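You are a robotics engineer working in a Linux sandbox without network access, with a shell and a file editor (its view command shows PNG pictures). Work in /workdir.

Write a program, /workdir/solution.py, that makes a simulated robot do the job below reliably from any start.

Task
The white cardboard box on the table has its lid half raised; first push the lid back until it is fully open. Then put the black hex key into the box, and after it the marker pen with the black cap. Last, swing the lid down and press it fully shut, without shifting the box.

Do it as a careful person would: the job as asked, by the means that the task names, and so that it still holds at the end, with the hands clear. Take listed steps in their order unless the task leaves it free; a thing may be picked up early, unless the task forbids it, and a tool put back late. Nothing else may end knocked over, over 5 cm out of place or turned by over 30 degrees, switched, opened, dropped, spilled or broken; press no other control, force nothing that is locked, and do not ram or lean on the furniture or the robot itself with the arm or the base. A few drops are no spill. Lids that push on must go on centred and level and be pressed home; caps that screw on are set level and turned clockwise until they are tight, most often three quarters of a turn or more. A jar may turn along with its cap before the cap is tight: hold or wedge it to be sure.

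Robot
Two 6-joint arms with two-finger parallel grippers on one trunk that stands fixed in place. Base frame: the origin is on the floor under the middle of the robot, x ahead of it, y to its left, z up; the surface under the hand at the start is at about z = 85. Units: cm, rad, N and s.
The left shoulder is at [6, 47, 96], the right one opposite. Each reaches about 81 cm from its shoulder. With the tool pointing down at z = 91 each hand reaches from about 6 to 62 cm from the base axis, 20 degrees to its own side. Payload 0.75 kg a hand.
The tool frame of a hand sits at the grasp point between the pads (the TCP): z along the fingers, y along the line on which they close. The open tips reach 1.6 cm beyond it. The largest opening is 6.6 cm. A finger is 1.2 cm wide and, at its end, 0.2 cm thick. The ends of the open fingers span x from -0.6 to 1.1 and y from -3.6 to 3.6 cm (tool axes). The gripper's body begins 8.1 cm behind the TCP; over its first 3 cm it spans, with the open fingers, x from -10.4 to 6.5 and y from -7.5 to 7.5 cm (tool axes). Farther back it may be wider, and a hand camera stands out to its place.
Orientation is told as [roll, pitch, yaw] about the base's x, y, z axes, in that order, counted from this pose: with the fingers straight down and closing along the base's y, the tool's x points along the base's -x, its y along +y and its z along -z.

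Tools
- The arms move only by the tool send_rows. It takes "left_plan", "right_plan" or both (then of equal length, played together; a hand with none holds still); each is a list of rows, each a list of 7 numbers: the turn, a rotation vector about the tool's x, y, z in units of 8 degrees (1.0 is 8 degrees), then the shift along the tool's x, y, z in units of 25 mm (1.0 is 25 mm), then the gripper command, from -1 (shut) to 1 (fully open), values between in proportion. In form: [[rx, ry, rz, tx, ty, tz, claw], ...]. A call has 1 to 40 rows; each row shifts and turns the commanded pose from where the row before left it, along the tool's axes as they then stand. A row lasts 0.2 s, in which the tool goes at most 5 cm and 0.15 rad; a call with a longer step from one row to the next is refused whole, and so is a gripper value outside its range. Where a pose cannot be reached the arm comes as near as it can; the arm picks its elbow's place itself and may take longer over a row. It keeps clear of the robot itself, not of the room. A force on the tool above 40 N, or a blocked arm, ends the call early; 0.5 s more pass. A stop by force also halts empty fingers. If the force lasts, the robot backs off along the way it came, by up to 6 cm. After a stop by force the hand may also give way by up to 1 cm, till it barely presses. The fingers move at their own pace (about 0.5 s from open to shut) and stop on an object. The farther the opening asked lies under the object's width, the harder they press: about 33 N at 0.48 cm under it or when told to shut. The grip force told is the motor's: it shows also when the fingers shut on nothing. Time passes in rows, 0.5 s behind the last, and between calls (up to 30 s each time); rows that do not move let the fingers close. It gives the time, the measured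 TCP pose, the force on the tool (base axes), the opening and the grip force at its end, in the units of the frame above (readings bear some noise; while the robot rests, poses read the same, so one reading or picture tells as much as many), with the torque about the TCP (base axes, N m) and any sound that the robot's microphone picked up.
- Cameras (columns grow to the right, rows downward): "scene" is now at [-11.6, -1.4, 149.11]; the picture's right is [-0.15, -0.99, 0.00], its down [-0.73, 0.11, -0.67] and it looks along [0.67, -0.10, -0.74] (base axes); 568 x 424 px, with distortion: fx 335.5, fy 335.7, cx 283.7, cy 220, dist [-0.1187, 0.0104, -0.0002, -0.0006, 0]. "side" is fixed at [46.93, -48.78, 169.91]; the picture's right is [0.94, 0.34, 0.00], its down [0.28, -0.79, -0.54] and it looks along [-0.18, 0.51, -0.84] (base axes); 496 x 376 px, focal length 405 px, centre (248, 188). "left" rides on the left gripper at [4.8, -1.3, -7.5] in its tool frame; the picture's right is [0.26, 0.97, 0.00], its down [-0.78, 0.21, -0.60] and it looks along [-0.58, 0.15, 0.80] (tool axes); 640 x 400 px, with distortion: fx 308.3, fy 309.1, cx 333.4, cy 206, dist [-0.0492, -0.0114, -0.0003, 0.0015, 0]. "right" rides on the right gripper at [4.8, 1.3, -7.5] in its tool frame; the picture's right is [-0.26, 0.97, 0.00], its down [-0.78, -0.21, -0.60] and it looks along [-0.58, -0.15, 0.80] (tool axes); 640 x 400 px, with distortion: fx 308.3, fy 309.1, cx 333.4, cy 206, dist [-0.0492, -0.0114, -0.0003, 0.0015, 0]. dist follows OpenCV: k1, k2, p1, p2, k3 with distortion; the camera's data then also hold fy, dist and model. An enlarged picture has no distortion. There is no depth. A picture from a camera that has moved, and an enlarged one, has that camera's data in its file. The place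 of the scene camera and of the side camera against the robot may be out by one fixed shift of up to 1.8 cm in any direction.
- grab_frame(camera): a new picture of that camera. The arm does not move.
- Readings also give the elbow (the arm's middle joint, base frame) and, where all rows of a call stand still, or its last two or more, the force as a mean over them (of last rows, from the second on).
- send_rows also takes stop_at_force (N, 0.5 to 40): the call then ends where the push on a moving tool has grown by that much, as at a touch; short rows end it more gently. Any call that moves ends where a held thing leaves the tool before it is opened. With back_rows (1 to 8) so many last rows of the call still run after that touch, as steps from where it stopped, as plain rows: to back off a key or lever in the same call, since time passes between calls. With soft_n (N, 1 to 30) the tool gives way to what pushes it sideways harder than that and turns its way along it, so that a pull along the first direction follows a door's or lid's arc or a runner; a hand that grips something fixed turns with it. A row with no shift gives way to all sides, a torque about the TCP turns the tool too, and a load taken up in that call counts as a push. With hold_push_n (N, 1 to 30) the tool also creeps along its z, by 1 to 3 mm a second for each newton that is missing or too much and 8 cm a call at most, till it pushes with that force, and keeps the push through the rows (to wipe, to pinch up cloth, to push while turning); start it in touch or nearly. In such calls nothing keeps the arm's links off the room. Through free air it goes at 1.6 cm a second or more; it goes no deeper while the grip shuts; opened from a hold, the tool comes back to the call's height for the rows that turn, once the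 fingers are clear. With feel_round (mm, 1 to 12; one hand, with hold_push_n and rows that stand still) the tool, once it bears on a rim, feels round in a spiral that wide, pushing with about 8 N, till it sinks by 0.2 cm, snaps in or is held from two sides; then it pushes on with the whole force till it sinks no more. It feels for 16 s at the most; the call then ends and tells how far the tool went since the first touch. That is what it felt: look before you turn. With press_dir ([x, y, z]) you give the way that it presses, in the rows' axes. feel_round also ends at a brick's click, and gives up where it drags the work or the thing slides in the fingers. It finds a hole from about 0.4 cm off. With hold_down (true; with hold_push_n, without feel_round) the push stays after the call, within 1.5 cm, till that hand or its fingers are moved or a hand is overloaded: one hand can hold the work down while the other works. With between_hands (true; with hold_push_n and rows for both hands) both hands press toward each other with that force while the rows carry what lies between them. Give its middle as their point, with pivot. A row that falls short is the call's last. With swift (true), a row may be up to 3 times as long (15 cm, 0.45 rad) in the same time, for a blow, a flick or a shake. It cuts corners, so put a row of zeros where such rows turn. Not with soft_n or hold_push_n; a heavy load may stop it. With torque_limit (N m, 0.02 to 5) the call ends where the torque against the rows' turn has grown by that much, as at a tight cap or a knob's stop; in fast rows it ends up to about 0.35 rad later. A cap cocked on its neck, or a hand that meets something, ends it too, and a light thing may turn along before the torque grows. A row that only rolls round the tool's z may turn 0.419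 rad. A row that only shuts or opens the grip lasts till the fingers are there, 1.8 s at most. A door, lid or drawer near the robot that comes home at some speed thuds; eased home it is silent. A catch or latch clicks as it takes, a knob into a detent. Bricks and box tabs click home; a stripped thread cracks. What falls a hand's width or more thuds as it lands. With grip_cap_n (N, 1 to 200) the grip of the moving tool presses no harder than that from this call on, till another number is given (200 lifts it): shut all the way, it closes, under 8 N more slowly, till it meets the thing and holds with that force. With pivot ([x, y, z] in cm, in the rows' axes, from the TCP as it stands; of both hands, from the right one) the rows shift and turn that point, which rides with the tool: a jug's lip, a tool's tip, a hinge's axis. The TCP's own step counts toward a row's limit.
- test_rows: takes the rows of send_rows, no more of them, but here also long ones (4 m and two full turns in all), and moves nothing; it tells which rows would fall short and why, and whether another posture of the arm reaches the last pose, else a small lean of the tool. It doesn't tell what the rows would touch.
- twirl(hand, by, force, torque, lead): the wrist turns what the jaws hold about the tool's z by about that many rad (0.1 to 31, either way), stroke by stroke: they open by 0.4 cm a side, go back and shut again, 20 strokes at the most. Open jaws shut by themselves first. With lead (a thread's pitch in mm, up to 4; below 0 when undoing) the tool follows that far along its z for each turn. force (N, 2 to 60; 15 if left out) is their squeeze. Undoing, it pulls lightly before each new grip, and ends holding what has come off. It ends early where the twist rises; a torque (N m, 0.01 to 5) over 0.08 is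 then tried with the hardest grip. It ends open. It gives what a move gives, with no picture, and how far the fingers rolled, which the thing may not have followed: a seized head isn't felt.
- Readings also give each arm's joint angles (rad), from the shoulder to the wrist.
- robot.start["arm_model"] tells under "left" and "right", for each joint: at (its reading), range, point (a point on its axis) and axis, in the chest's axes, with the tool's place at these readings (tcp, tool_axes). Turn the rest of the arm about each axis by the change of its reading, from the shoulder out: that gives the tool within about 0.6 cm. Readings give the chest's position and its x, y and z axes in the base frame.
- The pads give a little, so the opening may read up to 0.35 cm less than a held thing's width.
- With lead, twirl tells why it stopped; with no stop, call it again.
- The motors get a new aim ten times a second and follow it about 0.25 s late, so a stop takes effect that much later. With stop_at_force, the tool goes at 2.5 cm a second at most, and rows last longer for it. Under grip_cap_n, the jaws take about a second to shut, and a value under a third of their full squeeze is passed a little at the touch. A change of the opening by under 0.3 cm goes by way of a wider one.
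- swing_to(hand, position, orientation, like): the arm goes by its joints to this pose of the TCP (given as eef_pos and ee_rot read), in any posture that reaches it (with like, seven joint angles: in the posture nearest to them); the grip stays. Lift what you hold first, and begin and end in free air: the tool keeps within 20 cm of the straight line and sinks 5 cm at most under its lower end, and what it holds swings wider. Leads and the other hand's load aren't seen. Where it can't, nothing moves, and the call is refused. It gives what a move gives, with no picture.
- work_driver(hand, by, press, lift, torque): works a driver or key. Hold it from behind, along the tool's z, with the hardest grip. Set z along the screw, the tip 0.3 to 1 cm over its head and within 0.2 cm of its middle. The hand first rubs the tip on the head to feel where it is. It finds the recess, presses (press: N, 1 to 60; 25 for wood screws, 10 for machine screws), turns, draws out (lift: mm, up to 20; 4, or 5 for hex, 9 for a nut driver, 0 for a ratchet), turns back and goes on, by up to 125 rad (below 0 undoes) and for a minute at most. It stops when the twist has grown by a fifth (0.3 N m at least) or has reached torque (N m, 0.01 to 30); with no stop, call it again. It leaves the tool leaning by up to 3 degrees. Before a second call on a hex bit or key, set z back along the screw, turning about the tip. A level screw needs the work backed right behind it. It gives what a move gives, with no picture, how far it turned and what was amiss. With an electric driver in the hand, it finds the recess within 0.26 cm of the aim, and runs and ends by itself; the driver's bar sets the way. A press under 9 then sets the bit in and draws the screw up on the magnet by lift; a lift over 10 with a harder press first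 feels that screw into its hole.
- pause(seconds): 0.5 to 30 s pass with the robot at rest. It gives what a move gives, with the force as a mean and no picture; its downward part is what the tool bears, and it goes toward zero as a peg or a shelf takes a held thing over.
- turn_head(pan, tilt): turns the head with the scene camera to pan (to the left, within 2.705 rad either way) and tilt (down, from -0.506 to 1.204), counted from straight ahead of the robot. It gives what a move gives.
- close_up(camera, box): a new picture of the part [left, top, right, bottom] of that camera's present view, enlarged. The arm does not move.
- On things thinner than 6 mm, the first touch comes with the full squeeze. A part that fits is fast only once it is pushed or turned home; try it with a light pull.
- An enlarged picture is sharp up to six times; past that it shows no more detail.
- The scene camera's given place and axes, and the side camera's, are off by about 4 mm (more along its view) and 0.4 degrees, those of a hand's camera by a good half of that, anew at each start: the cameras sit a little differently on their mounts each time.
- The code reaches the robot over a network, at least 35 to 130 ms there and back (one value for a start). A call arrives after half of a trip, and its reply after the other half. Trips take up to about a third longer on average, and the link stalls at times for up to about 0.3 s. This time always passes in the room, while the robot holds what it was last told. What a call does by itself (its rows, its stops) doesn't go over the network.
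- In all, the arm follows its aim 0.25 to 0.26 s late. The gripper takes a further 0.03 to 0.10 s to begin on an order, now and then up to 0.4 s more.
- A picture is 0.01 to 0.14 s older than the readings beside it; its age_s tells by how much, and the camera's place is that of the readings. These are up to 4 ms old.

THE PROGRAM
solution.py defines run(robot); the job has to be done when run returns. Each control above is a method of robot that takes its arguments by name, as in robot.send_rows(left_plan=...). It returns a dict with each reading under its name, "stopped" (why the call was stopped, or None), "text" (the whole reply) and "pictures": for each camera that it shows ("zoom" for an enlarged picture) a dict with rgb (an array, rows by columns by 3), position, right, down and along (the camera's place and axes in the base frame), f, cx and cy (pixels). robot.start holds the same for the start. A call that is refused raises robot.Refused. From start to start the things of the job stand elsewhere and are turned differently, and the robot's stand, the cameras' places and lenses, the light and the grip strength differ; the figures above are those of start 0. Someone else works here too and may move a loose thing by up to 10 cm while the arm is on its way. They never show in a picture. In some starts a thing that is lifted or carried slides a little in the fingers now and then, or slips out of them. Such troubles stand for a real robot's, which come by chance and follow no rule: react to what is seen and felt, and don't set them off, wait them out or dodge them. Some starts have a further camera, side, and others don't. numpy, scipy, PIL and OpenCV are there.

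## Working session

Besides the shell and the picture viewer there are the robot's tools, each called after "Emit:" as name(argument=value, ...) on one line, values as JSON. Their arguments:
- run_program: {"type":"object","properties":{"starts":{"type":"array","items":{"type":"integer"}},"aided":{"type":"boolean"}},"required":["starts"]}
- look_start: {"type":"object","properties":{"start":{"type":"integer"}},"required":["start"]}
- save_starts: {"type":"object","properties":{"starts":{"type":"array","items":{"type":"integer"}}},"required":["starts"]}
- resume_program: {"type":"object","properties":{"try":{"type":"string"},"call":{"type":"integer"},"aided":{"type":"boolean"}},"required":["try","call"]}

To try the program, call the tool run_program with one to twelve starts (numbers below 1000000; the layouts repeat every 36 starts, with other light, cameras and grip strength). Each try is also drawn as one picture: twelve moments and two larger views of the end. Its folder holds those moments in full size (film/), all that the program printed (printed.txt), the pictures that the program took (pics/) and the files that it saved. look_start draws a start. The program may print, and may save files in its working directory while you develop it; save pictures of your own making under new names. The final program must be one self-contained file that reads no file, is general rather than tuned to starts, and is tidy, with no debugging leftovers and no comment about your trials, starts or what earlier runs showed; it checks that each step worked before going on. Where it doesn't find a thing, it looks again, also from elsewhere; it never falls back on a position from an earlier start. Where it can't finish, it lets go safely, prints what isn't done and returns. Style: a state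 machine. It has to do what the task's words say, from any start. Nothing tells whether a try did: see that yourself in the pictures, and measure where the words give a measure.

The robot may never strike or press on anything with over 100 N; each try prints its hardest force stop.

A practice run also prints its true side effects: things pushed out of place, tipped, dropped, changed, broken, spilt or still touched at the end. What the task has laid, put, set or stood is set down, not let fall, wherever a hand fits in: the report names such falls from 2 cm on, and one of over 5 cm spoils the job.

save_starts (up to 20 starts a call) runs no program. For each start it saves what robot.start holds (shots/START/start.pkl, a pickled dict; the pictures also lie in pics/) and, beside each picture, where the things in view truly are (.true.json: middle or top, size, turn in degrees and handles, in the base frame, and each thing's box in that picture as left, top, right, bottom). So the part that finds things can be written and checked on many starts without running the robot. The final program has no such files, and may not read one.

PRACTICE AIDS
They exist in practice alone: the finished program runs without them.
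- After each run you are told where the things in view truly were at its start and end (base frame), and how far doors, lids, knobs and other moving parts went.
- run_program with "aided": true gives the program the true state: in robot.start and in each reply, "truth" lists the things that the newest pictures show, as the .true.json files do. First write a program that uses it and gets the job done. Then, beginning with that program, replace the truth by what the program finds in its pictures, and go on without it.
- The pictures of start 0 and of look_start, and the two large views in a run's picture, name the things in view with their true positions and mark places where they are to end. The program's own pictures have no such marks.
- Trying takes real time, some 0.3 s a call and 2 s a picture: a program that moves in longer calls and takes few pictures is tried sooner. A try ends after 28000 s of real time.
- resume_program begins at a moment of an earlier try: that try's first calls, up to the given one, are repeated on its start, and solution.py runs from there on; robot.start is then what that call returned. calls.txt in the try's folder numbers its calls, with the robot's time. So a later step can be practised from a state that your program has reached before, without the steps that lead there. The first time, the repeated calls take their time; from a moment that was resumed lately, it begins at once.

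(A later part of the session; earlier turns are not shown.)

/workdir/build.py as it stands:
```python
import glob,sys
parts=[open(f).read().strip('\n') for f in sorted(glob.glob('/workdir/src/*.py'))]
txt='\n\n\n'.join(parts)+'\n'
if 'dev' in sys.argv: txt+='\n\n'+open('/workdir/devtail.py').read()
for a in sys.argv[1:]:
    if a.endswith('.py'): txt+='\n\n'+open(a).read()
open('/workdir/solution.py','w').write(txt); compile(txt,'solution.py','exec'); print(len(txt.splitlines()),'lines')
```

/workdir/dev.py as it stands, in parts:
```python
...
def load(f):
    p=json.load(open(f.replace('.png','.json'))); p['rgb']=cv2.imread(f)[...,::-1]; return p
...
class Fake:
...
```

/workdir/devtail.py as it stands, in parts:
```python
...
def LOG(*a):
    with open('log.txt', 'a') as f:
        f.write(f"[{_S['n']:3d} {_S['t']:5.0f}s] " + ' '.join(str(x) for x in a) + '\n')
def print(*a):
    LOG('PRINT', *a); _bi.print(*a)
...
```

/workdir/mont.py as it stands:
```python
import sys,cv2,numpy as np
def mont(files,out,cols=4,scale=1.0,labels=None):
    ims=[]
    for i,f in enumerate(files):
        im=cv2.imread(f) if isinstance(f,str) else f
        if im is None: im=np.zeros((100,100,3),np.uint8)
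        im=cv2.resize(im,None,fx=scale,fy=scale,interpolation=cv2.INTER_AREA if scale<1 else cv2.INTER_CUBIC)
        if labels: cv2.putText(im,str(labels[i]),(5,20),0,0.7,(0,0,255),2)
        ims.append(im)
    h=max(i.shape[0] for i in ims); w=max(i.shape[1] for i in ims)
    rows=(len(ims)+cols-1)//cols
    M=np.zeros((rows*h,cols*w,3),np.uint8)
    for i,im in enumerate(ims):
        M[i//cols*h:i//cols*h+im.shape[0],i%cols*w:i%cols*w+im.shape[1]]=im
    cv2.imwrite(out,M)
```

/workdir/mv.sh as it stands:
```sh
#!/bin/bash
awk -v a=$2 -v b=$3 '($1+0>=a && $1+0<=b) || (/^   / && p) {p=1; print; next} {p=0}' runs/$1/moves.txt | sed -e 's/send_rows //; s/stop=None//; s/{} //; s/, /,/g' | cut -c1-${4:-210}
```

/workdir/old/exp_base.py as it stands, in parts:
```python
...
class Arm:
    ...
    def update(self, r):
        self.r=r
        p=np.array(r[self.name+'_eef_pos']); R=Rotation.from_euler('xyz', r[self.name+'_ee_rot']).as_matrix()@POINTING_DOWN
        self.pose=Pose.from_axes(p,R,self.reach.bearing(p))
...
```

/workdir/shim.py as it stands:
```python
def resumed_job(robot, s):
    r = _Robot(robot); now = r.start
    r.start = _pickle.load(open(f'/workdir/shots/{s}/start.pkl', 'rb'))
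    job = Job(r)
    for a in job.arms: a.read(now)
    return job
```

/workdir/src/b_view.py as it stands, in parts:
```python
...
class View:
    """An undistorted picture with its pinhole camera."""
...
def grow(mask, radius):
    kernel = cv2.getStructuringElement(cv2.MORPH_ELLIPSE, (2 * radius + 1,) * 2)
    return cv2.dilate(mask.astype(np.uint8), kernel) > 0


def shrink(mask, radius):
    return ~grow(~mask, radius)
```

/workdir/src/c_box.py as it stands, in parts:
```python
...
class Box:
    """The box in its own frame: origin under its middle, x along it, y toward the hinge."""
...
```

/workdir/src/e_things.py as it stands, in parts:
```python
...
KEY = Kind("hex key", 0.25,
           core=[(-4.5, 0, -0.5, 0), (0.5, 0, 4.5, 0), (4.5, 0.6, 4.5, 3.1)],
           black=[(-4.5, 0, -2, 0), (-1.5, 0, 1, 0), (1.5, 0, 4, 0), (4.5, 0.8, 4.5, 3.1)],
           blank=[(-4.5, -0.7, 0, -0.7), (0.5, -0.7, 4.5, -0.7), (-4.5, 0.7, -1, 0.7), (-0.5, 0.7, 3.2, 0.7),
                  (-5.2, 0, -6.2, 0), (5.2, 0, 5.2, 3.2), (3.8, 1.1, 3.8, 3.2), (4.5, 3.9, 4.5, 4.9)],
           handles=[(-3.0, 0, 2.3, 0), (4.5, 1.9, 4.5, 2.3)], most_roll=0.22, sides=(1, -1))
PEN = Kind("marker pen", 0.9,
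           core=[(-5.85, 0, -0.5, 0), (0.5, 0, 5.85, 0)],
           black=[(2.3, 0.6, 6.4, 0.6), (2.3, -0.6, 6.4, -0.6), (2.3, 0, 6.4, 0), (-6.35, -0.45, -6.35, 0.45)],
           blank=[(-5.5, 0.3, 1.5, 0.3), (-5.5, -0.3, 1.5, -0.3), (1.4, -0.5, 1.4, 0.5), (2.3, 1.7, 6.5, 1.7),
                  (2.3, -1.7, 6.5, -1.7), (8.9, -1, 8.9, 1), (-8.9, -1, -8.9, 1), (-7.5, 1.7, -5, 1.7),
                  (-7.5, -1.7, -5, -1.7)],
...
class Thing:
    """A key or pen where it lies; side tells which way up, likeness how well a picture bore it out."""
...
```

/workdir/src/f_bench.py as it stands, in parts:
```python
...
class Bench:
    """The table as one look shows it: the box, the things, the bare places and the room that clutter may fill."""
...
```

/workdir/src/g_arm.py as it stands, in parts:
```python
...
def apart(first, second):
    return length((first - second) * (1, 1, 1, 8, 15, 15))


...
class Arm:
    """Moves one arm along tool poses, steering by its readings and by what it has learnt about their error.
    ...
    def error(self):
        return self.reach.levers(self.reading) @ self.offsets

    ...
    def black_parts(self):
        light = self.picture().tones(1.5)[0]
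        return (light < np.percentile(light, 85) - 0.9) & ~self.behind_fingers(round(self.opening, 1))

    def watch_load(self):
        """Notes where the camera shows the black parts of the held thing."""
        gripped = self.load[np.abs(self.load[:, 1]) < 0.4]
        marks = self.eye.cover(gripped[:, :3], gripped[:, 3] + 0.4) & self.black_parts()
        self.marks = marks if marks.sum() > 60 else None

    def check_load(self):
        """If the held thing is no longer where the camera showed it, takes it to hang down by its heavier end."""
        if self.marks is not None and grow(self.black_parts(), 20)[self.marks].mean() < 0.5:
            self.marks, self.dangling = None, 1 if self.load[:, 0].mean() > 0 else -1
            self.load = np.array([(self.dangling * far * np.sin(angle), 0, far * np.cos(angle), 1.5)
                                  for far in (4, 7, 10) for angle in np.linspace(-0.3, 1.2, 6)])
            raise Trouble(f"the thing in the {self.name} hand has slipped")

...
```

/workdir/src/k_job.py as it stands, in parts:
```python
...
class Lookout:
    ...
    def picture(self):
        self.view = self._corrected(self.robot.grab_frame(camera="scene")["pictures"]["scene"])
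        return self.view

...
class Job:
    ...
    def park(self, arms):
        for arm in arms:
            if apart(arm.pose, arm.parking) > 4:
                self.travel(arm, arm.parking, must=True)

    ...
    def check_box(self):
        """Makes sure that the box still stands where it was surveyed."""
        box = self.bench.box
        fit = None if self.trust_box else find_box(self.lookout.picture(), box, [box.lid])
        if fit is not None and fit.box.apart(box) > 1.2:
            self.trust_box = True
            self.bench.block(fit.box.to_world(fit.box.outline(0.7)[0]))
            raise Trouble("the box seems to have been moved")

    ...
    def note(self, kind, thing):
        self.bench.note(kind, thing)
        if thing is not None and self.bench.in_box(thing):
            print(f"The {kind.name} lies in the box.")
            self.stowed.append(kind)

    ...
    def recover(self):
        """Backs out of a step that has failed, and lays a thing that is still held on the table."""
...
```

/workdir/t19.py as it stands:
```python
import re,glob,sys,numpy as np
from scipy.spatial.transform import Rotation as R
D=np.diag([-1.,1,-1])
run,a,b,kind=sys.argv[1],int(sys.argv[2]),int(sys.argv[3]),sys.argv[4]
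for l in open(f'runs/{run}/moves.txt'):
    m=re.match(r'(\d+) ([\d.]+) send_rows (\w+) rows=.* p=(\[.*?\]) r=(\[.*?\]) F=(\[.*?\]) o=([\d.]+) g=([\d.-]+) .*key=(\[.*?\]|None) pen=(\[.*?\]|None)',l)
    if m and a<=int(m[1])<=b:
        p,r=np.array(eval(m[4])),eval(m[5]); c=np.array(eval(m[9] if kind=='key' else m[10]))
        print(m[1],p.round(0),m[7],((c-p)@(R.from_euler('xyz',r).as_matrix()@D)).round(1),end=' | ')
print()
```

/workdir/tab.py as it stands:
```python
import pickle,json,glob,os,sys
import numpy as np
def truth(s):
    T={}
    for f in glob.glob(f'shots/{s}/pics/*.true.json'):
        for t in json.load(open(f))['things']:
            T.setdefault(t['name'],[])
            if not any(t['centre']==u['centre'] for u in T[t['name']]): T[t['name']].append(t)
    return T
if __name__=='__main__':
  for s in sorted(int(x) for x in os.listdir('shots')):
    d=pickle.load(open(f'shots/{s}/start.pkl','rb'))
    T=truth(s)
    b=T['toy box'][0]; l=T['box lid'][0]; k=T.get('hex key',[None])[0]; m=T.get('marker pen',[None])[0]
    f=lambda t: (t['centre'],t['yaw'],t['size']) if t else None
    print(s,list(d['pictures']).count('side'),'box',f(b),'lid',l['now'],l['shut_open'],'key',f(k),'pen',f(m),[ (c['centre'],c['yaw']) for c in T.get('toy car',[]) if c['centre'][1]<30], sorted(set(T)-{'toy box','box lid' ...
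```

```bash
cd /workdir && sed -i 's/fit.box.apart(box) > 1.2/fit.box.apart(box) > 1.6/' src/k_job.py && ls runs/016_start7/bench_* | head -5 && cat >> shim.py <<'EOF'
def load_state(job, f):
    d = _pickle.load(open('/workdir/runs/' + f, 'rb'))
    v = View.__new__(View); v.__dict__.update(d['view'])
    job.bench = Bench(Box(*d['box']), v, {k: Thing(k, *d['things'][k.name]) for k in (KEY, PEN) if k.name in d['things']})
    for a, e in zip(job.arms, d['arms']):
        a.offsets, a.doubt, a.looks = e['offsets'], e['doubt'], e['looks']; a.reach.shoulder = a.mount + a.error[3:]
        a.trail = [a.parking] + [a.pose] * (apart(a.pose, a.parking) > 4); a.travelled = len(a.trail)
EOF
cat > x7.py <<'EOF'
def run(robot):
    job = resumed_job(robot, 7); load_state(job, '016_start7/' + BENCH)
    arm = job.holder = job.arms[1]; job.kind = PEN; arm.claw = -1.0; job.bench.note(PEN, None)
    arm.load = np.c_[PEN.core + (-1.8, 0, 0), np.full(12, 0.9)]
    arm.marks = np.zeros_like(arm.eye.valid); arm.marks[30:32, 30:32] = True
    try:
        try: arm.check_load()
        except Trouble as t: print(t)
        job.recover(); job.park(job.arms); job.lookout.picture()
    except Exception: LOG(_tb.format_exc()); raise
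EOF
echo "BENCH='$(ls runs/016_start7/ | grep bench_1 | head -1)'" >> x7.py; tail -1 x7.py; python build.py dev shim.py x7.py
```

```text
runs/016_start7/bench_011.pkl
runs/016_start7/bench_051.pkl
runs/016_start7/bench_113.pkl
runs/016_start7/bench_197.pkl
runs/016_start7/bench_244.pkl
BENCH='bench_113.pkl'
2030 lines
```

Emit:
resume_program(try="016_start7", call=143, aided=true)

```text
start 7: the program crashed; ended at 296 s after 0 calls; force stops 0; side effects: marker is still touched; picture: runs/029_start7/film.png
truly, at the start (base frame, cm): box lid middle [43.5, 9.8, 99.7], turned to 74.9 degrees (shut 0.0, open 150.0); hex key middle [44.0, -4.1, 85.2], turned 82.0 degrees; toy box middle [43.0, 13.7, 89.3], turned -172.0 degrees; marker pen middle [36.7, -33.5, 85.9], turned 83.0 degrees; front left wheel middle [42.3, 32.5, 87.8], turned to 0.1 degrees (shut 0.0, open 360.0); bonnet screw middle [43.5, 36.2, 90.7], turned -90.0 degrees; car roof middle [48.2, 36.1, 93.3], turned -90.0 degrees; toy car middle [46.9, 36.2, 90.4], turned -90.0 degrees; rear left wheel middle [52.2, 32.4, 89.4], turned to 0.1 degrees (shut 0.0, open 360.0); front right wheel middle [57.9, -22.7, 89.7], turned to 0.0 degrees (shut 0.0, open 360.0); bonnet screw middle [61.8, -23.5, 92.3], turned -35.0 degrees; front left wheel middle [39.4, 46.3, 87.8], turned to 0.1 degrees (shut 0.0, open 360.0); car roof middle [64.7, -19.4, 94.1], turned -35.0 degrees; roof screw middle [65.1, -18.8, 94.2], turned -35.0 degrees; front left wheel middle [58.5, 32.5, 90.5], turned to 0.3 degrees (shut 0.0, open 360.0)
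truly, at the end (base frame, cm): box lid middle [43.5, 9.8, 99.7], turned to 74.9 degrees (shut 0.0, open 150.0); hex key middle [39.4, -13.1, 85.2], turned -54.0 degrees; toy box middle [43.0, 13.7, 89.3], turned -172.0 degrees; marker pen middle [38.4, -27.2, 96.2], turned 27.0 degrees; front right wheel middle [57.9, -22.7, 89.7], turned to 0.0 degrees (shut 0.0, open 360.0); bonnet screw middle [61.8, -23.5, 92.3], turned -35.0 degrees; car roof middle [64.7, -19.4, 94.1], turned -35.0 degrees; car roof middle [61.0, -31.8, 85.3], turned -80.0 degrees; toy car middle [63.7, -20.8, 91.5], turned -35.0 degrees; roof screw middle [65.1, -18.8, 94.2], turned -35.0 degrees; car roof middle [45.4, 49.9, 93.3], turned -91.0 degrees; rear right wheel middle [63.6, -14.5, 89.7], turned to 0.0 degrees (shut 0.0, open 360.0); front left wheel middle [39.4, 46.3, 87.8], turned to 0.1 degrees (shut 0.0, open 360.0); toy car middle [44.1, 49.9, 90.4], turned -91.0 degrees; car roof middle [48.2, 36.1, 93.3], turned -90.0 degrees; front right wheel middle [42.3, 39.9, 87.8], turned to 0.1 degrees (shut 0.0, open 360.0)
truly, parts that move: box lid turns from 0 (shut) to 150 (open) degrees: 74.9 at the start, 74.9 to 74.9 on the way, 74.9 at the end; front left wheel turns from 0 (shut) to 360 (open) degrees: 0.1 at the start, 0.1 to 0.1 on the way, 0.1 at the end; rear left wheel turns from 0 (shut) to 360 (open) degrees: 0.1 at the start, 0.1 to 0.1 on the way, 0.1 at the end; front right wheel turns from 0 (shut) to 360 (open) degrees: 0 at the start, 0 to 0 on the way, 0 at the end; front left wheel turns from 0 (shut) to 360 (open) degrees: 0.1 at the start, 0.1 to 0.1 on the way, 0.1 at the end; front left wheel turns from 0 (shut) to 360 (open) degrees: 0.3 at the start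, 0.3 to 0.3 on the way, 0.3 at the end; front right wheel turns from 0 (shut) to 360 (open) degrees: 0 at the start, 0 to 0 on the way, 0 at the end; front left wheel turns from 0 (shut) to 360 (open) degrees: 0.1 at the start, 0.1 to 0.1 on the way, 0.1 at the end
Traceback (most recent call last):
  File "solution.py", line 2021, in run
    job = resumed_job(robot, 7); load_state(job, '016_start7/' + BENCH)
                                 ~~~~~~~~~~^^^^^^^^^^^^^^^^^^^^^^^^^^^^
  File "solution.py", line 2017, in load_state
    a.trail = [a.parking] + [a.pose] * (apart(a.pose, a.parking) > 4); a.travelled = len(a.trail)
                            ~~~~~~~~~^~~~~~~~~~~~~~~~~~~~~~~~~~~~~~~~
TypeError: can't multiply sequence by non-int of type 'numpy.bool'
```

```bash
cd /workdir && sed -i 's/\* (apart(a.pose, a.parking) > 4)/* int(apart(a.pose, a.parking) > 4)/' shim.py && python build.py dev shim.py x7.py
```

```text
2030 lines
```

Emit:
resume_program(try="016_start7", call=143, aided=true)

```text
start 7: the program ran to its end; ended at 341 s after 27 calls; force stops 0; side effects: none; picture: runs/030_start7/film.png
truly, at the start (base frame, cm): box lid middle [43.5, 9.8, 99.7], turned to 74.9 degrees (shut 0.0, open 150.0); hex key middle [44.0, -4.1, 85.2], turned 82.0 degrees; toy box middle [43.0, 13.7, 89.3], turned -172.0 degrees; marker pen middle [36.7, -33.5, 85.9], turned 83.0 degrees; front left wheel middle [42.3, 32.5, 87.8], turned to 0.1 degrees (shut 0.0, open 360.0); bonnet screw middle [43.5, 36.2, 90.7], turned -90.0 degrees; car roof middle [48.2, 36.1, 93.3], turned -90.0 degrees; toy car middle [46.9, 36.2, 90.4], turned -90.0 degrees; rear left wheel middle [52.2, 32.4, 89.4], turned to 0.1 degrees (shut 0.0, open 360.0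); front right wheel middle [57.9, -22.7, 89.7], turned to 0.0 degrees (shut 0.0, open 360.0); bonnet screw middle [61.8, -23.5, 92.3], turned -35.0 degrees; front left wheel middle [39.4, 46.3, 87.8], turned to 0.1 degrees (shut 0.0, open 360.0); car roof middle [64.7, -19.4, 94.1], turned -35.0 degrees; roof screw middle [65.1, -18.8, 94.2], turned -35.0 degrees; front left wheel middle [58.5, 32.5, 90.5], turned to 0.3 degrees (shut 0.0, open 360.0)
truly, at the end (base frame, cm): box lid middle [43.5, 9.8, 99.7], turned to 74.9 degrees (shut 0.0, open 150.0); hex key middle [39.4, -13.1, 85.2], turned -54.0 degrees; toy box middle [43.0, 13.7, 89.3], turned -172.0 degrees; marker pen middle [41.8, -32.9, 85.9], turned 77.0 degrees; car roof middle [45.4, 49.9, 93.3], turned -91.0 degrees; front left wheel middle [39.4, 46.3, 87.8], turned to 0.1 degrees (shut 0.0, open 360.0); toy car middle [44.1, 49.9, 90.4], turned -91.0 degrees; car roof middle [48.2, 36.1, 93.3], turned -90.0 degrees; front right wheel middle [42.3, 39.9, 87.8], turned to 0.1 degrees (shut 0.0, open 360.0); rear left wheel middle [49.3, 46.2, 89.4], turned to 0.1 degrees (shut 0.0, open 360.0); toy car middle [46.9, 36.2, 90.4], turned -90.0 degrees; front left wheel middle [42.3, 32.5, 87.8], turned to 0.1 degrees (shut 0.0, open 360.0); rear right wheel middle [52.2, 39.8, 89.4], turned to 0.1 degrees (shut 0.0, open 360.0); front left wheel middle [55.6, 46.1, 90.5], turned to 0.3 degrees (shut 0.0, open 360.0); rear left wheel middle [52.2, 32.4, 89.4], turned to 0.1 degrees (shut 0.0, open 360.0); car roof middle [61.5, 49.7, 95.9], turned -91.0 degrees
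truly, parts that move: box lid turns from 0 (shut) to 150 (open) degrees: 74.9 at the start, 74.9 to 74.9 on the way, 74.9 at the end; front left wheel turns from 0 (shut) to 360 (open) degrees: 0.1 at the start, 0.1 to 0.1 on the way, 0.1 at the end; rear left wheel turns from 0 (shut) to 360 (open) degrees: 0.1 at the start, 0.1 to 0.1 on the way, 0.1 at the end; front right wheel turns from 0 (shut) to 360 (open) degrees: 0 at the start, 0 to 0.1 on the way, 0.1 at the end; front left wheel turns from 0 (shut) to 360 (open) degrees: 0.1 at the start, 0.1 to 0.1 on the way, 0.1 at the end; front left wheel turns from 0 (shut) to 360 (open) degrees: 0.3 at the start, 0.3 to 0.3 on the way, 0.3 at the end; front right wheel turns from 0 (shut) to 360 (open) degrees: 0 at the start, 0 to 0 on the way, 0 at the end; front left wheel turns from 0 (shut) to 360 (open) degrees: 0.1 at the start, 0.1 to 0.1 on the way, 0.1 at the end
the thing in the right hand has slipped
```

```bash
cd /workdir && cut -c1-170 runs/030_start7/log.txt | head -20; python t19.py 030_start7 1 20 pen; bash mv.sh 030_start7 4 14 250 | sed 's/lid=.*pen=/pen=/'
```

```text
[  1   296s]   kept 0.00 0.00
[  1   296s] PRINT the thing in the right hand has slipped
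[  1   296s] recover ========== cpu 0
[  1   296s]   plan_laying [ 41.51 -36.89  86.6    1.35   0.     0.  ] [ 43.5  -28.11  99.5    1.35   0.     0.  ] (0.5s)
[  1   296s]   plan_route right cost 0.97 gaps [4.92 6.22 2.46] to [ 43.5  -28.11  99.5    1.35   0.     0.  ] (0.3s)
[  5   301s] press_down [ 43.4  -28.08  99.65   1.35  -0.01  -0.  ]
[  6   307s]   press_down [ 43.52 -28.13  96.49   1.35   0.03   0.02] tipz 9.89 F [5.4, 4.1, 8.7] (0.0s)
[  6   307s] press_down [ 43.52 -28.13  96.49   1.35   0.03   0.02]
[  7   316s]   press_down [ 41.61 -36.67  90.06   1.35   0.     0.01] tipz 3.46 F [14.9, 6.8, -1.7] (0.0s)
[ 11   320s]   settle off 0.18 (0.0s)
[ 12   321s] press_down [ 41.45 -36.94  87.49   1.35  -0.     0.  ]
[ 13   324s]   press_down [ 41.48 -36.94  87.49   1.35  -0.     0.  ] tipz 0.89 F [-7.5, -2.7, 6.5] (0.0s)
[ 13   324s]   height right 0.88 (0.0s)
[ 14   326s]   grip 2.5 -> 2.47 (0.0s)
[ 17   329s]   plan_route right cost 0.57 gaps [ 2.66 11.89 14.7 ] to [ 27.99 -47.01 116.     0.     0.     0.  ] (0.4s)
2 [ 40. -26. 102.] 1.56 [-0.8  0.   5.1] | 3 [ 41. -26. 101.] 1.56 [-0.8 -0.1  5.1] | 4 [ 42. -27. 102.] 1.56 [-0.8 -0.1  5.1] | 5 [ 43. -27. 100.] 1.56 [-0.8 -0.2  5. ] | 6 [ 43. -27.  96.] 1.56 [-0.8 -0.2  5. ] | 7 [ 41. -36.  90.] 1.56 [-2.9 -0.4  2.5] | 8 [ 41. -36.  90.] 1.56 [-2.9 -0.3  2.6] | 9 [ 41. -36.  90.] 1.56 [-2.9 -0.4  2.5] | 10 [ 41. -36.  88.] 1.56 [-3.  -0.3  1.7] | 11 [ 41. -36.  88.] 1.56 [-2.9 -0.3  1.6] | 12 [ 41. -36.  87.] 1.56 [-2.9 -0.3  1.5] | 13 [ 41. -36.  87.] 1.56 [-3.  -0.4  1.5] | 14 [ 41. -36.  87.] 2.47 [-3.1 -0.3  1.3] | 15 [ 41. -36.  87.] 2.47 [-3.2 -0.6  1.4] | 16 [ 41. -36.  90.] 2.47 [-3.1 -0.3  3.6] | 17 [ 41. -36.  91.] 2.47 [-3.  -0.3  5.1] | 18 [ 40. -37.  95.] 2.47 [-4.1 -1.2  9.4] | 19 [ 38. -38.  99.] 2.47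 [-5.9 -2.9 13. ] | 20 [ 36. -39. 102.] 2.47 [-7.1 -4.7 16.1] | 
4 300.4 right rows=3 p=[41.91,-26.91,102.42] r=[0.073,0.122,1.412] F=[17.3,11.0,5.4] o=1.56 g=23.5  pen=[41.7,-26.7,97.3]
5 301.4 right rows=2 p=[43.02,-26.97,99.65] r=[0.023,0.021,1.41] F=[17.3,9.9,2.7] o=1.56 g=22.7  pen=[43.2,-26.3,94.6]
6 307.0 right rows=25 {'hold_push_n': 3.0} p=[43.14,-27.02,96.49] r=[-0.007,-0.003,1.409] F=[5.4,4.1,8.7] o=1.56 g=23.0  pen=[43.5,-26.3,91.5]
7 315.7 right rows=40 {'hold_push_n': 3.0} p=[41.23,-35.56,90.06] r=[0.017,0.007,1.41] F=[14.9,6.8,-1.7] o=1.56 g=22.8  pen=[42.0,-32.8,87.5]
8 317.0 right rows=3 p=[41.18,-35.78,90.49] r=[0.012,0.009,1.412] F=[13.2,4.8,0.8] o=1.56 g=23.0  pen=[41.9,-33.0,87.9]
9 318.0 right rows=2 p=[41.24,-35.76,90.06] r=[-0.002,0.004,1.412] F=[1.9,0.9,6.6] o=1.56 g=23.3  pen=[42.1,-33.0,87.5]
10 319.2 right rows=3 p=[41.22,-35.88,87.92] r=[0.007,0.012,1.407] F=[2.0,0.5,7.6] o=1.56 g=22.9  pen=[42.0,-33.0,86.2]
11 320.1 right rows=1 p=[41.05,-35.82,87.54] r=[0.019,0.013,1.412] F=[-4.1,-0.6,4.2] o=1.56 g=23.0  pen=[41.8,-33.0,85.9]
12 320.9 right rows=1 p=[41.07,-35.83,87.49] r=[0.021,0.013,1.414] F=[-14.2,-3.5,9.4] o=1.56 g=22.8  pen=[41.8,-33.0,85.9]
13 323.9 right rows=12 {'hold_push_n': 2.0} p=[41.1,-35.83,87.49] r=[0.023,0.012,1.415] F=[-7.5,-2.7,6.5] o=1.56 g=22.4  pen=[41.9,-32.9,85.9]
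14 325.6 right rows=4 p=[41.03,-35.86,87.29] r=[0.028,0.016,1.41] F=[-3.0,0.0,3.7] o=2.47 g=0.1  pen=[41.8,-32.9,85.9]
```

```bash
cd /workdir && ls runs/025_start7/pics runs/026_start7/pics | tr '\n' ' '; python - <<'EOF'
from dev import *
arm=Arm(Fake(7),'right'); arm.opening=1.56
f=[sorted(glob.glob(f'runs/{r}_start7/pics/*_right.png'))[-1] for r in ('025','026')]
arm.load=np.c_[PEN.core+(-1.8,0,0.1),np.full(12,.9)]
arm.picture=lambda: View(load(f[0])); arm.watch_load(); print(arm.marks.sum())
ims=[]
for x in f:
    arm.picture=lambda: View(load(x)); b=arm.black_parts(); print(grow(b,20)[arm.marks].mean())
    im=View(load(x)).rgb[...,::-1].copy(); im[b]=(255,0,0); im[arm.marks&~shrink(arm.marks,2)]=(0,0,255); ims.append(im)
mont(ims,'v/a.png',2,0.7)
EOF
```

```text
runs/025_start7/pics: 166_right.json 166_right.png 167_scene.json 167_scene.png  runs/026_start7/pics: 171_right.json 171_right.png 172_scene.json 172_scene.png 4510
1.0
0.004656319290465632
```

View /workdir/v/a.png

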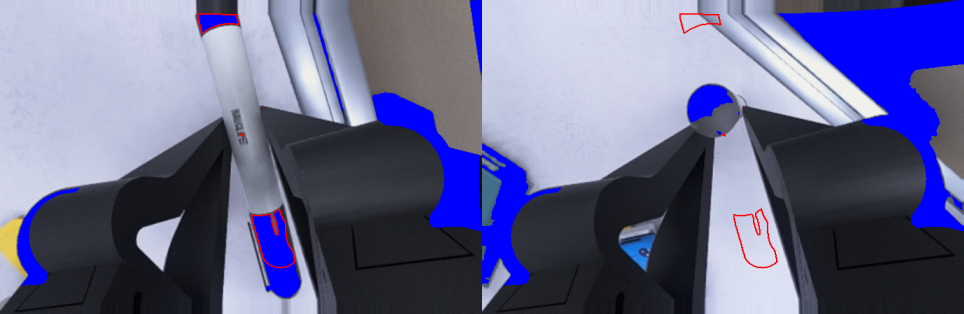

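```bash
cd /workdir && cp -r src old/src_031 && python build.py dev
```

```text
2002 lines
```

Emit:
run_program(starts=[1,3,4,5,8,9], aided=true)

```text
start 1: the program ran to its end; ended at 688 s after 492 calls; force stops 0; side effects: none; picture: runs/031_start1/film.png
truly, at the start (base frame, cm): box lid middle [52.4, 16.9, 99.7], turned to 74.9 degrees (shut 0.0, open 150.0); hex key middle [43.7, 2.4, 85.2], turned -157.0 degrees; toy box middle [52.4, 13.0, 89.3], turned 0.0 degrees; marker pen middle [41.2, -25.0, 85.9], turned -20.0 degrees; direction switch middle [56.6, -56.5, 103.9], slid to -0.5 (shut -0.5, open 0.5); cordless screwdriver middle [58.5, -56.5, 97.5], turned -90.0 degrees; car roof middle [38.2, 46.1, 93.3], turned -90.0 degrees; roof screw middle [38.8, 46.1, 93.5], turned -90.0 degrees; parts tray middle [48.2, -55.0, 86.2], turned -92.0 degrees; front left wheel middle [32.3, 42.5, 87.8], turned to 0.1 degrees (shut 0.0, open 360.0); bonnet screw middle [33.5, 46.2, 90.7], turned -90.0 degrees; rear left wheel middle [42.2, 42.4, 89.4], turned to 0.1 degrees (shut 0.0, open 360.0); toy car middle [36.9, 46.2, 90.4], turned -90.0 degrees; stop button middle [56.9, -44.5, 88.7], slid to -0.0 (shut 0.0, open 0.3); front left wheel middle [48.5, 42.5, 90.5], turned to 0.3 degrees (shut 0.0, open 360.0); start button middle [56.9, -38.5, 88.7], slid to -0.0 (shut 0.0, open 0.3)
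truly, at the end (base frame, cm): box lid middle [52.3, 12.4, 93.6], turned to -0.0 degrees (shut 0.0, open 150.0); hex key middle [51.7, 10.7, 85.6], turned 168.0 degrees; toy box middle [52.3, 13.0, 89.3], turned 0.0 degrees; marker pen middle [52.5, 15.9, 86.3], turned 0.0 degrees; car roof middle [38.2, 46.1, 93.3], turned -90.0 degrees; car roof middle [35.4, 59.9, 93.3], turned -91.0 degrees; toy car middle [36.9, 46.2, 90.4], turned -90.0 degrees; front left wheel middle [32.3, 42.5, 87.8], turned to 0.1 degrees (shut 0.0, open 360.0); front left wheel middle [29.4, 56.3, 87.8], turned to 0.1 degrees (shut 0.0, open 360.0); rear left wheel middle [42.2, 42.4, 89.4], turned to 0.1 degrees (shut 0.0, open 360.0); toy car middle [34.1, 59.9, 90.4], turned -91.0 degrees; rear left wheel middle [39.3, 56.2, 89.4], turned to 0.1 degrees (shut 0.0, open 360.0); direction switch middle [56.6, -56.5, 103.9], slid to -0.5 (shut -0.5, open 0.5); front left wheel middle [45.6, 56.1, 90.5], turned to 0.3 degrees (shut 0.0, open 360.0); front left wheel middle [48.5, 42.5, 90.5], turned to 0.3 degrees (shut 0.0, open 360.0); car roof middle [54.3, 46.1, 95.9], turned -90.0 degrees
truly, parts that move: box lid turns from 0 (shut) to 150 (open) degrees: 74.9 at the start, -0 to 150 on the way, -0 at the end; direction switch slides from -5 (shut) to 5 (open) mm: -5 at the start, -5 to -5 on the way, -5 at the end; front left wheel turns from 0 (shut) to 360 (open) degrees: 0.1 at the start, 0.1 to 0.1 on the way, 0.1 at the end; rear left wheel turns from 0 (shut) to 360 (open) degrees: 0.1 at the start, 0 to 0.3 on the way, 0 at the end; stop button slides from 0 (shut) to 3 (open) mm: -0 at the start, -0 to -0 on the way, -0 at the end; front left wheel turns from 0 (shut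) to 360 (open) degrees: 0.3 at the start, 0.3 to 0.3 on the way, 0.3 at the end; start button slides from 0 (shut) to 3 (open) mm: -0 at the start, -0 to -0 on the way, -0 at the end; front left wheel turns from 0 (shut) to 360 (open) degrees: 0.1 at the start, 0.1 to 0.1 on the way, 0.1 at the end
FETCH: the hex key is no longer under the hand
The hex key lies in the box.
The marker pen lies in the box.
Done: key and pen are in the box, its lid is shut.

start 3: the program ran to its end; ended at 885 s after 619 calls; force stops 0; side effects: none; picture: runs/031_start3/film.png
truly, at the start (base frame, cm): box lid middle [39.9, 6.9, 99.7], turned to 74.9 degrees (shut 0.0, open 150.0); hex key middle [35.8, -21.9, 85.2], turned 60.0 degrees; toy box middle [42.9, 9.4, 89.3], turned 131.0 degrees; marker pen middle [40.7, -34.6, 85.9], turned 161.0 degrees; front left wheel middle [37.3, 32.5, 87.8], turned to 0.1 degrees (shut 0.0, open 360.0); car roof middle [43.2, 36.1, 93.3], turned -90.0 degrees; bonnet screw middle [38.5, 36.2, 90.7], turned -90.0 degrees; front right wheel middle [52.9, -22.7, 89.7], turned to 0.0 degrees (shut 0.0, open 360.0); rear left wheel middle [47.2, 32.4, 89.4], turned to 0.1 degrees (shut 0.0, open 360.0); toy car middle [41.9, 36.2, 90.4], turned -90.0 degrees; car roof middle [59.7, -19.4, 94.1], turned -35.0 degrees; rear right wheel middle [58.6, -14.5, 89.7], turned to 0.0 degrees (shut 0.0, open 360.0); toy car middle [58.7, -20.8, 91.5], turned -35.0 degrees; front left wheel middle [53.5, 32.5, 90.5], turned to 0.3 degrees (shut 0.0, open 360.0); front left wheel middle [58.9, -26.9, 89.7], turned to 0.0 degrees (shut 0.0, open 360.0)
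truly, at the end (base frame, cm): box lid middle [43.4, 9.8, 93.6], turned to -0.0 degrees (shut 0.0, open 150.0); hex key middle [43.5, 9.9, 85.6], turned -51.0 degrees; toy box middle [43.0, 9.4, 89.3], turned 130.0 degrees; marker pen middle [43.2, 9.2, 86.5], turned 125.0 degrees; car roof middle [40.4, 49.9, 93.3], turned -91.0 degrees; bonnet screw middle [35.7, 50.0, 90.7], turned -91.0 degrees; front left wheel middle [34.4, 46.3, 87.8], turned to 0.1 degrees (shut 0.0, open 360.0); car roof middle [43.2, 36.1, 93.3], turned -90.0 degrees; toy car middle [39.1, 49.9, 90.4], turned -91.0 degrees; bonnet screw middle [38.5, 36.2, 90.7], turned -90.0 degrees; roof screw middle [43.8, 36.1, 93.5], turned -90.0 degrees; rear left wheel middle [44.3, 46.2, 89.4], turned to 0.1 degrees (shut 0.0, open 360.0); toy car middle [41.9, 36.2, 90.4], turned -90.0 degrees; front left wheel middle [37.3, 32.5, 87.8], turned to 0.1 degrees (shut 0.0, open 360.0); front left wheel middle [50.6, 46.1, 90.5], turned to 0.3 degrees (shut 0.0, open 360.0); car roof middle [56.5, 49.7, 95.9], turned -91.0 degrees
truly, parts that move: box lid turns from 0 (shut) to 150 (open) degrees: 74.9 at the start, -0 to 150 on the way, -0 at the end; front left wheel turns from 0 (shut) to 360 (open) degrees: 0.1 at the start, 0.1 to 0.1 on the way, 0.1 at the end; front right wheel turns from 0 (shut) to 360 (open) degrees: 0 at the start, 0 to 0 on the way, 0 at the end; rear left wheel turns from 0 (shut) to 360 (open) degrees: 0.1 at the start, 0 to 0.1 on the way, 0.1 at the end; rear right wheel turns from 0 (shut) to 360 (open) degrees: 0 at the start, 0 to 0 on the way, 0 at the end; front left wheel turns from 0 (shut) to 360 (open) degrees: 0.3 at the start, 0.3 to 0.3 on the way, 0.3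 at the end; front left wheel turns from 0 (shut) to 360 (open) degrees: 0 at the start, 0 to 0 on the way, 0 at the end; rear left wheel turns from 0 (shut) to 360 (open) degrees: 0.1 at the start, 0.1 to 0.1 on the way, 0.1 at the end
FETCH: the hex key is no longer under the hand
The hex key lies in the box.
SET_DOWN: the thing in the right hand has slipped
The marker pen lies in the box.
Done: key and pen are in the box, its lid is shut.

start 4: the program ran to its end; ended at 1004 s after 642 calls; force stops 0; side effects: none; picture: runs/031_start4/film.png
truly, at the start (base frame, cm): box lid middle [50.2, 8.7, 99.7], turned to 74.9 degrees (shut 0.0, open 150.0); hex key middle [45.8, -14.8, 85.2], turned -144.0 degrees; toy box middle [47.9, 5.5, 89.3], turned -36.0 degrees; marker pen middle [40.4, -33.5, 85.9], turned -130.0 degrees; front left wheel middle [42.3, 32.5, 87.8], turned to 0.1 degrees (shut 0.0, open 360.0); bonnet screw middle [43.5, 36.2, 90.7], turned -90.0 degrees; car roof middle [48.2, 36.1, 93.3], turned -90.0 degrees; toy car middle [46.9, 36.2, 90.4], turned -90.0 degrees; rear left wheel middle [52.2, 32.4, 89.4], turned to 0.1 degrees (shut 0.0, open 360.0); front right wheel middle [57.9, -22.7, 89.7], turned to 0.0 degrees (shut 0.0, open 360.0); car roof middle [64.7, -19.4, 94.1], turned -35.0 degrees; rear right wheel middle [63.6, -14.5, 89.7], turned to 0.0 degrees (shut 0.0, open 360.0)
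truly, at the end (base frame, cm): box lid middle [47.4, 5.2, 93.6], turned to -0.0 degrees (shut 0.0, open 150.0); hex key middle [46.7, 7.4, 85.6], turned -38.0 degrees; toy box middle [47.8, 5.6, 89.3], turned -36.0 degrees; marker pen middle [48.6, 6.9, 86.8], turned -32.0 degrees; car roof middle [45.4, 49.9, 93.3], turned -91.0 degrees; front left wheel middle [39.4, 46.3, 87.8], turned to 0.1 degrees (shut 0.0, open 360.0); toy car middle [44.1, 49.9, 90.4], turned -91.0 degrees; car roof middle [48.2, 36.1, 93.3], turned -90.0 degrees; rear left wheel middle [49.3, 46.2, 89.4], turned to 0.1 degrees (shut 0.0, open 360.0); toy car middle [46.9, 36.2, 90.4], turned -90.0 degrees; front left wheel middle [42.3, 32.5, 87.8], turned to 0.1 degrees (shut 0.0, open 360.0); front left wheel middle [55.6, 46.1, 90.5], turned to 0.3 degrees (shut 0.0, open 360.0); car roof middle [61.5, 49.7, 95.9], turned -91.0 degrees; rear left wheel middle [52.2, 32.4, 89.4], turned to 0.1 degrees (shut 0.0, open 360.0); toy car middle [60.2, 49.7, 93.0], turned -91.0 degrees; front left wheel middle [58.5, 32.5, 90.5], turned to 0.3 degrees (shut 0.0, open 360.0)
truly, parts that move: box lid turns from 0 (shut) to 150 (open) degrees: 74.9 at the start, -0 to 150 on the way, -0 at the end; front left wheel turns from 0 (shut) to 360 (open) degrees: 0.1 at the start, 0 to 0.1 on the way, 0 at the end; rear left wheel turns from 0 (shut) to 360 (open) degrees: 0.1 at the start, 0 to 0.1 on the way, 0.1 at the end; front right wheel turns from 0 (shut) to 360 (open) degrees: 0 at the start, 0 to 0 on the way, 0 at the end; rear right wheel turns from 0 (shut) to 360 (open) degrees: 0 at the start, 0 to 0 on the way, 0 at the end; front left wheel turns from 0 (shut) to 360 (open) degrees: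 0.1 at the start, 0.1 to 0.1 on the way, 0.1 at the end; rear left wheel turns from 0 (shut) to 360 (open) degrees: 0.1 at the start, 0.1 to 0.1 on the way, 0.1 at the end; front left wheel turns from 0 (shut) to 360 (open) degrees: 0.1 at the start, 0.1 to 0.1 on the way, 0.1 at the end
The hex key lies in the box.
FETCH: the marker pen is no longer under the hand
The marker pen lies in the box.
Done: key and pen are in the box, its lid is shut.

start 5: the program ran to its end; ended at 586 s after 454 calls; force stops 0; side effects: none; picture: runs/031_start5/film.png
truly, at the start (base frame, cm): box lid middle [52.8, 15.4, 99.7], turned to 74.9 degrees (shut 0.0, open 150.0); hex key middle [49.1, -7.9, 85.2], turned -14.0 degrees; toy box middle [54.4, 19.0, 89.3], turned 156.0 degrees; marker pen middle [49.8, -27.8, 85.9], turned -178.0 degrees; front left wheel middle [47.3, 37.5, 87.8], turned to 0.1 degrees (shut 0.0, open 360.0); car roof middle [53.2, 41.1, 93.3], turned -90.0 degrees; toy car middle [51.9, 41.2, 90.4], turned -90.0 degrees; rear left wheel middle [57.2, 37.4, 89.4], turned to 0.1 degrees (shut 0.0, open 360.0); front right wheel middle [62.9, -17.7, 89.7], turned to 0.0 degrees (shut 0.0, open 360.0); front left wheel middle [44.4, 51.3, 87.8], turned to 0.1 degrees (shut 0.0, open 360.0)
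truly, at the end (base frame, cm): box lid middle [55.4, 20.7, 93.6], turned to -0.0 degrees (shut 0.0, open 150.0); hex key middle [55.9, 21.3, 85.6], turned -28.0 degrees; toy box middle [55.1, 20.2, 89.3], turned 153.0 degrees; marker pen middle [55.7, 20.4, 86.6], turned -30.0 degrees; bonnet screw middle [45.7, 55.0, 90.7], turned -91.0 degrees; car roof middle [50.4, 54.9, 93.3], turned -91.0 degrees; front left wheel middle [44.4, 51.3, 87.8], turned to 0.1 degrees (shut 0.0, open 360.0); roof screw middle [51.0, 54.9, 93.5], turned -91.0 degrees; bonnet screw middle [48.5, 41.2, 90.7], turned -90.0 degrees; car roof middle [53.2, 41.1, 93.3], turned -90.0 degrees; roof screw middle [53.8, 41.1, 93.5], turned -90.0 degrees; toy car middle [49.1, 54.9, 90.4], turned -91.0 degrees; front left wheel middle [47.3, 37.5, 87.8], turned to 0.1 degrees (shut 0.0, open 360.0); toy car middle [51.9, 41.2, 90.4], turned -90.0 degrees; rear left wheel middle [54.3, 51.2, 89.4], turned to 0.1 degrees (shut 0.0, open 360.0); rear left wheel middle [57.2, 37.4, 89.4], turned to 0.1 degrees (shut 0.0, open 360.0)
truly, parts that move: box lid turns from 0 (shut) to 150 (open) degrees: 74.9 at the start, -0 to 150 on the way, -0 at the end; front left wheel turns from 0 (shut) to 360 (open) degrees: 0.1 at the start, 0.1 to 0.1 on the way, 0.1 at the end; rear left wheel turns from 0 (shut) to 360 (open) degrees: 0.1 at the start, 0.1 to 0.1 on the way, 0.1 at the end; front right wheel turns from 0 (shut) to 360 (open) degrees: 0 at the start, 0 to 0 on the way, 0 at the end; front left wheel turns from 0 (shut) to 360 (open) degrees: 0.1 at the start, 0.1 to 0.1 on the way, 0.1 at the end; rear left wheel turns from 0 (shut) to 360 (open) degrees: 0.1 at the start, 0.1 to 0.1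 on the way, 0.1 at the end; rear left wheel turns from 0 (shut) to 360 (open) degrees: 0.1 at the start, 0.1 to 0.1 on the way, 0.1 at the end; front left wheel turns from 0 (shut) to 360 (open) degrees: 0.3 at the start, 0.3 to 0.3 on the way, 0.3 at the end
The hex key lies in the box.
The marker pen lies in the box.
Done: key and pen are in the box, its lid is shut.

start 8: the program ran to its end; ended at 268 s after 187 calls; force stops 20, the hardest at 40 N; side effects: none; picture: runs/031_start8/film.png
truly, at the start (base frame, cm): box lid middle [47.5, 7.4, 99.7], turned to 74.9 degrees (shut 0.0, open 150.0); hex key middle [52.8, -29.9, 85.2], turned 91.0 degrees; toy box middle [51.3, 6.4, 89.3], turned 75.0 degrees; marker pen middle [48.5, -45.0, 85.9], turned -139.0 degrees; front right wheel middle [39.6, 48.7, 87.8], turned to 0.1 degrees (shut 0.0, open 360.0); bonnet screw middle [40.7, 45.0, 90.7], turned -91.0 degrees; car roof middle [45.4, 44.9, 93.3], turned -91.0 degrees; front right wheel middle [57.9, -27.7, 89.7], turned to 0.0 degrees (shut 0.0, open 360.0); toy car middle [44.1, 44.9, 90.4], turned -91.0 degrees
truly, at the end (base frame, cm): box lid middle [40.7, 9.3, 96.9], turned to 150.0 degrees (shut 0.0, open 150.0); hex key middle [50.2, 7.7, 85.6], turned 62.0 degrees; toy box middle [51.2, 6.4, 89.3], turned 75.0 degrees; marker pen middle [48.5, -45.0, 85.9], turned -139.0 degrees; rear left wheel middle [52.2, 27.4, 89.4], turned to 0.1 degrees (shut 0.0, open 360.0); front left wheel middle [58.5, 27.5, 90.5], turned to 0.3 degrees (shut 0.0, open 360.0); front left wheel middle [42.3, 27.5, 87.8], turned to 0.1 degrees (shut 0.0, open 360.0); rear right wheel middle [63.6, -19.5, 89.7], turned to 0.0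 degrees (shut 0.0, open 360.0); toy car middle [46.9, 31.2, 90.4], turned -90.0 degrees; car roof middle [48.2, 31.1, 93.3], turned -90.0 degrees; bonnet screw middle [40.7, 45.0, 90.7], turned -91.0 degrees; car roof middle [45.4, 44.9, 93.3], turned -91.0 degrees; rear left wheel middle [68.3, 27.4, 92.1], turned to 0.3 degrees (shut 0.0, open 360.0); front right wheel middle [39.6, 48.7, 87.8], turned to 0.1 degrees (shut 0.0, open 360.0); toy car middle [63.0, 31.1, 93.0], turned -90.0 degrees; front left wheel middle [39.4, 41.3, 87.8], turned to 0.1 degrees (shut 0.0, open 360.0)
truly, parts that move: box lid turns from 0 (shut) to 150 (open) degrees: 74.9 at the start, 74.9 to 150 on the way, 150 at the end; front right wheel turns from 0 (shut) to 360 (open) degrees: 0.1 at the start, 0.1 to 0.1 on the way, 0.1 at the end; front right wheel turns from 0 (shut) to 360 (open) degrees: 0 at the start, 0 to 0 on the way, 0 at the end; front right wheel turns from 0 (shut) to 360 (open) degrees: 0 at the start, 0 to 0.1 on the way, 0.1 at the end; front left wheel turns from 0 (shut) to 360 (open) degrees: 0.1 at the start, 0.1 to 0.1 on the way, 0.1 at the end; front right wheel turns from 0 (shut) to 360 (open) degrees: 0.1 at the start, 0.1 to 0.1 on the way, 0.1 at the end; rear left wheel turns from 0 (shut) to 360 (open) degrees: 0.1 at the start, 0.1 to 0.1 on the way, 0.1 at the end; front left wheel turns from 0 (shut) to 360 (open) degrees: 0.1 at the start, 0.1 to 0.1 on the way, 0.1 at the end
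ommanded pose is now the measured one
RECOVER: the right arm stopped: stopped in row 4 (right hand): the force on the tool passed its limit at 40 N (the readings are from after the stop); the commanded pose is now the measured one
RECOVER: the right arm stopped: stopped in row 3 (right hand): the force on the tool passed its limit at 40 N (the readings are from after the stop); the commanded pose is now the measured one
RECOVER: the right arm stopped: stopped in row 3 (right hand): the force on the tool passed its limit at 40 N (the readings are from after the stop); the commanded pose is now the measured one
RECOVER: the right arm stopped: stopped in row 3 (right hand): the force on the tool passed its limit at 40 N (the readings are from after the stop); the commanded pose is now the measured one
RECOVER: the right arm stopped: stopped in row 4 (right hand): the force on the tool passed its limit at 40 N (the readings are from after the stop); the commanded pose is now the measured one
RECOVER: the right arm stopped: stopped in row 4 (right hand): the force on the tool passed its limit at 40 N (the readings are from after the stop); the commanded pose is now the measured one
RECOVER: the right arm stopped: stopped in row 5 (right hand): the force on the tool passed its limit at 40 N (the readings are from after the stop); the commanded pose is now the measured one
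RECOVER: the right arm stopped: stopped in row 3 (right hand): the force on the tool passed its limit at 40 N (the readings are from after the stop); the commanded pose is now the measured one
RECOVER: the right arm stopped: stopped in row 3 (right hand): the force on the tool passed its limit at 40 N (the readings are from after the stop); the commanded pose is now the measured one
RECOVER: the right arm stopped: stopped in row 5 (right hand): the force on the tool passed its limit at 40 N (the readings are from after the stop); the commanded pose is now the measured one
RECOVER: the right arm stopped: stopped in row 3 (right hand): the force on the tool passed its limit at 40 N (the readings are from after the stop); the commanded pose is now the measured one
Giving up after too many tries at RECOVER.
FINISH: the right arm stopped: stopped in row 4 (right hand): the force on the tool passed its limit at 40 N (the readings are from after the stop); the commanded pose is now the measured one
Not done: putting the hex key into the box, putting the marker pen into the box, pressing the lid shut.

start 9: the program ran to its end; ended at 705 s after 496 calls; force stops 0; side effects: none; picture: runs/031_start9/film.png
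truly, at the start (base frame, cm): box lid middle [50.9, 10.3, 99.7], turned to 74.9 degrees (shut 0.0, open 150.0); hex key middle [32.8, -7.3, 85.2], turned -89.0 degrees; toy box middle [47.1, 11.4, 89.3], turned -107.0 degrees; marker pen middle [34.6, -23.0, 85.9], turned 44.0 degrees; car roof middle [43.2, 41.1, 93.3], turned -90.0 degrees; front left wheel middle [37.3, 37.5, 87.8], turned to 0.1 degrees (shut 0.0, open 360.0); rear left wheel middle [47.2, 37.4, 89.4], turned to 0.1 degrees (shut 0.0, open 360.0); toy car middle [41.9, 41.1, 90.4], turned -90.0 degrees; front right wheel middle [52.9, -17.7, 89.7], turned to 0.0 degrees (shut 0.0, open 360.0); front left wheel middle [53.5, 37.5, 90.5], turned to 0.3 degrees (shut 0.0, open 360.0); car roof middle [59.7, -14.4, 94.1], turned -35.0 degrees; toy car middle [58.7, -15.8, 91.5], turned -35.0 degrees; rear right wheel middle [58.6, -9.5, 89.7], turned to 0.0 degrees (shut 0.0, open 360.0); car roof middle [59.3, 41.1, 95.9], turned -90.0 degrees; toy car middle [58.0, 41.1, 93.0], turned -90.0 degrees; front left wheel middle [34.4, 51.3, 87.8], turned to 0.1 degrees (shut 0.0, open 360.0)
truly, at the end (base frame, cm): box lid middle [46.3, 11.6, 93.6], turned to -0.0 degrees (shut 0.0, open 150.0); hex key middle [48.2, 12.2, 85.6], turned -109.0 degrees; toy box middle [46.9, 11.4, 89.3], turned -107.0 degrees; marker pen middle [47.6, 11.1, 86.6], turned -105.0 degrees; car roof middle [40.4, 54.9, 93.3], turned -91.0 degrees; car roof middle [43.2, 41.1, 93.3], turned -90.0 degrees; front left wheel middle [34.4, 51.3, 87.8], turned to 0.1 degrees (shut 0.0, open 360.0); toy car middle [39.1, 54.9, 90.4], turned -91.0 degrees; toy car middle [41.9, 41.1, 90.4], turned -90.0 degrees; front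 left wheel middle [37.3, 37.5, 87.8], turned to 0.1 degrees (shut 0.0, open 360.0); rear left wheel middle [44.3, 51.2, 89.4], turned to 0.1 degrees (shut 0.0, open 360.0); rear left wheel middle [47.2, 37.4, 89.4], turned to 0.1 degrees (shut 0.0, open 360.0); front left wheel middle [50.6, 51.1, 90.5], turned to 0.3 degrees (shut 0.0, open 360.0); car roof middle [56.5, 54.7, 95.9], turned -91.0 degrees; bonnet screw middle [54.7, 41.1, 93.3], turned -90.0 degrees; toy car middle [55.2, 54.7, 93.0], turned -91.0 degrees
truly, parts that move: box lid turns from 0 (shut) to 150 (open) degrees: 74.9 at the start, -0 to 150 on the way, -0 at the end; front left wheel turns from 0 (shut) to 360 (open) degrees: 0.1 at the start, 0.1 to 0.1 on the way, 0.1 at the end; rear left wheel turns from 0 (shut) to 360 (open) degrees: 0.1 at the start, 0.1 to 0.1 on the way, 0.1 at the end; front right wheel turns from 0 (shut) to 360 (open) degrees: 0 at the start, 0 to 0 on the way, 0 at the end; front left wheel turns from 0 (shut) to 360 (open) degrees: 0.3 at the start, 0.3 to 0.3 on the way, 0.3 at the end; rear right wheel turns from 0 (shut) to 360 (open) degrees: 0 at the start, 0 to 0 on the way, 0 at the end; front left wheel turns from 0 (shut) to 360 (open) degrees: 0.1 at the start, 0.1 to 0.1 on the way, 0.1 at the end; rear left wheel turns from 0 (shut) to 360 (open) degrees: 0.1 at the start, 0.1 to 0.1 on the way, 0.1 at the end
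The hex key lies in the box.
The marker pen lies in the box.
Done: key and pen are in the box, its lid is shut.
```

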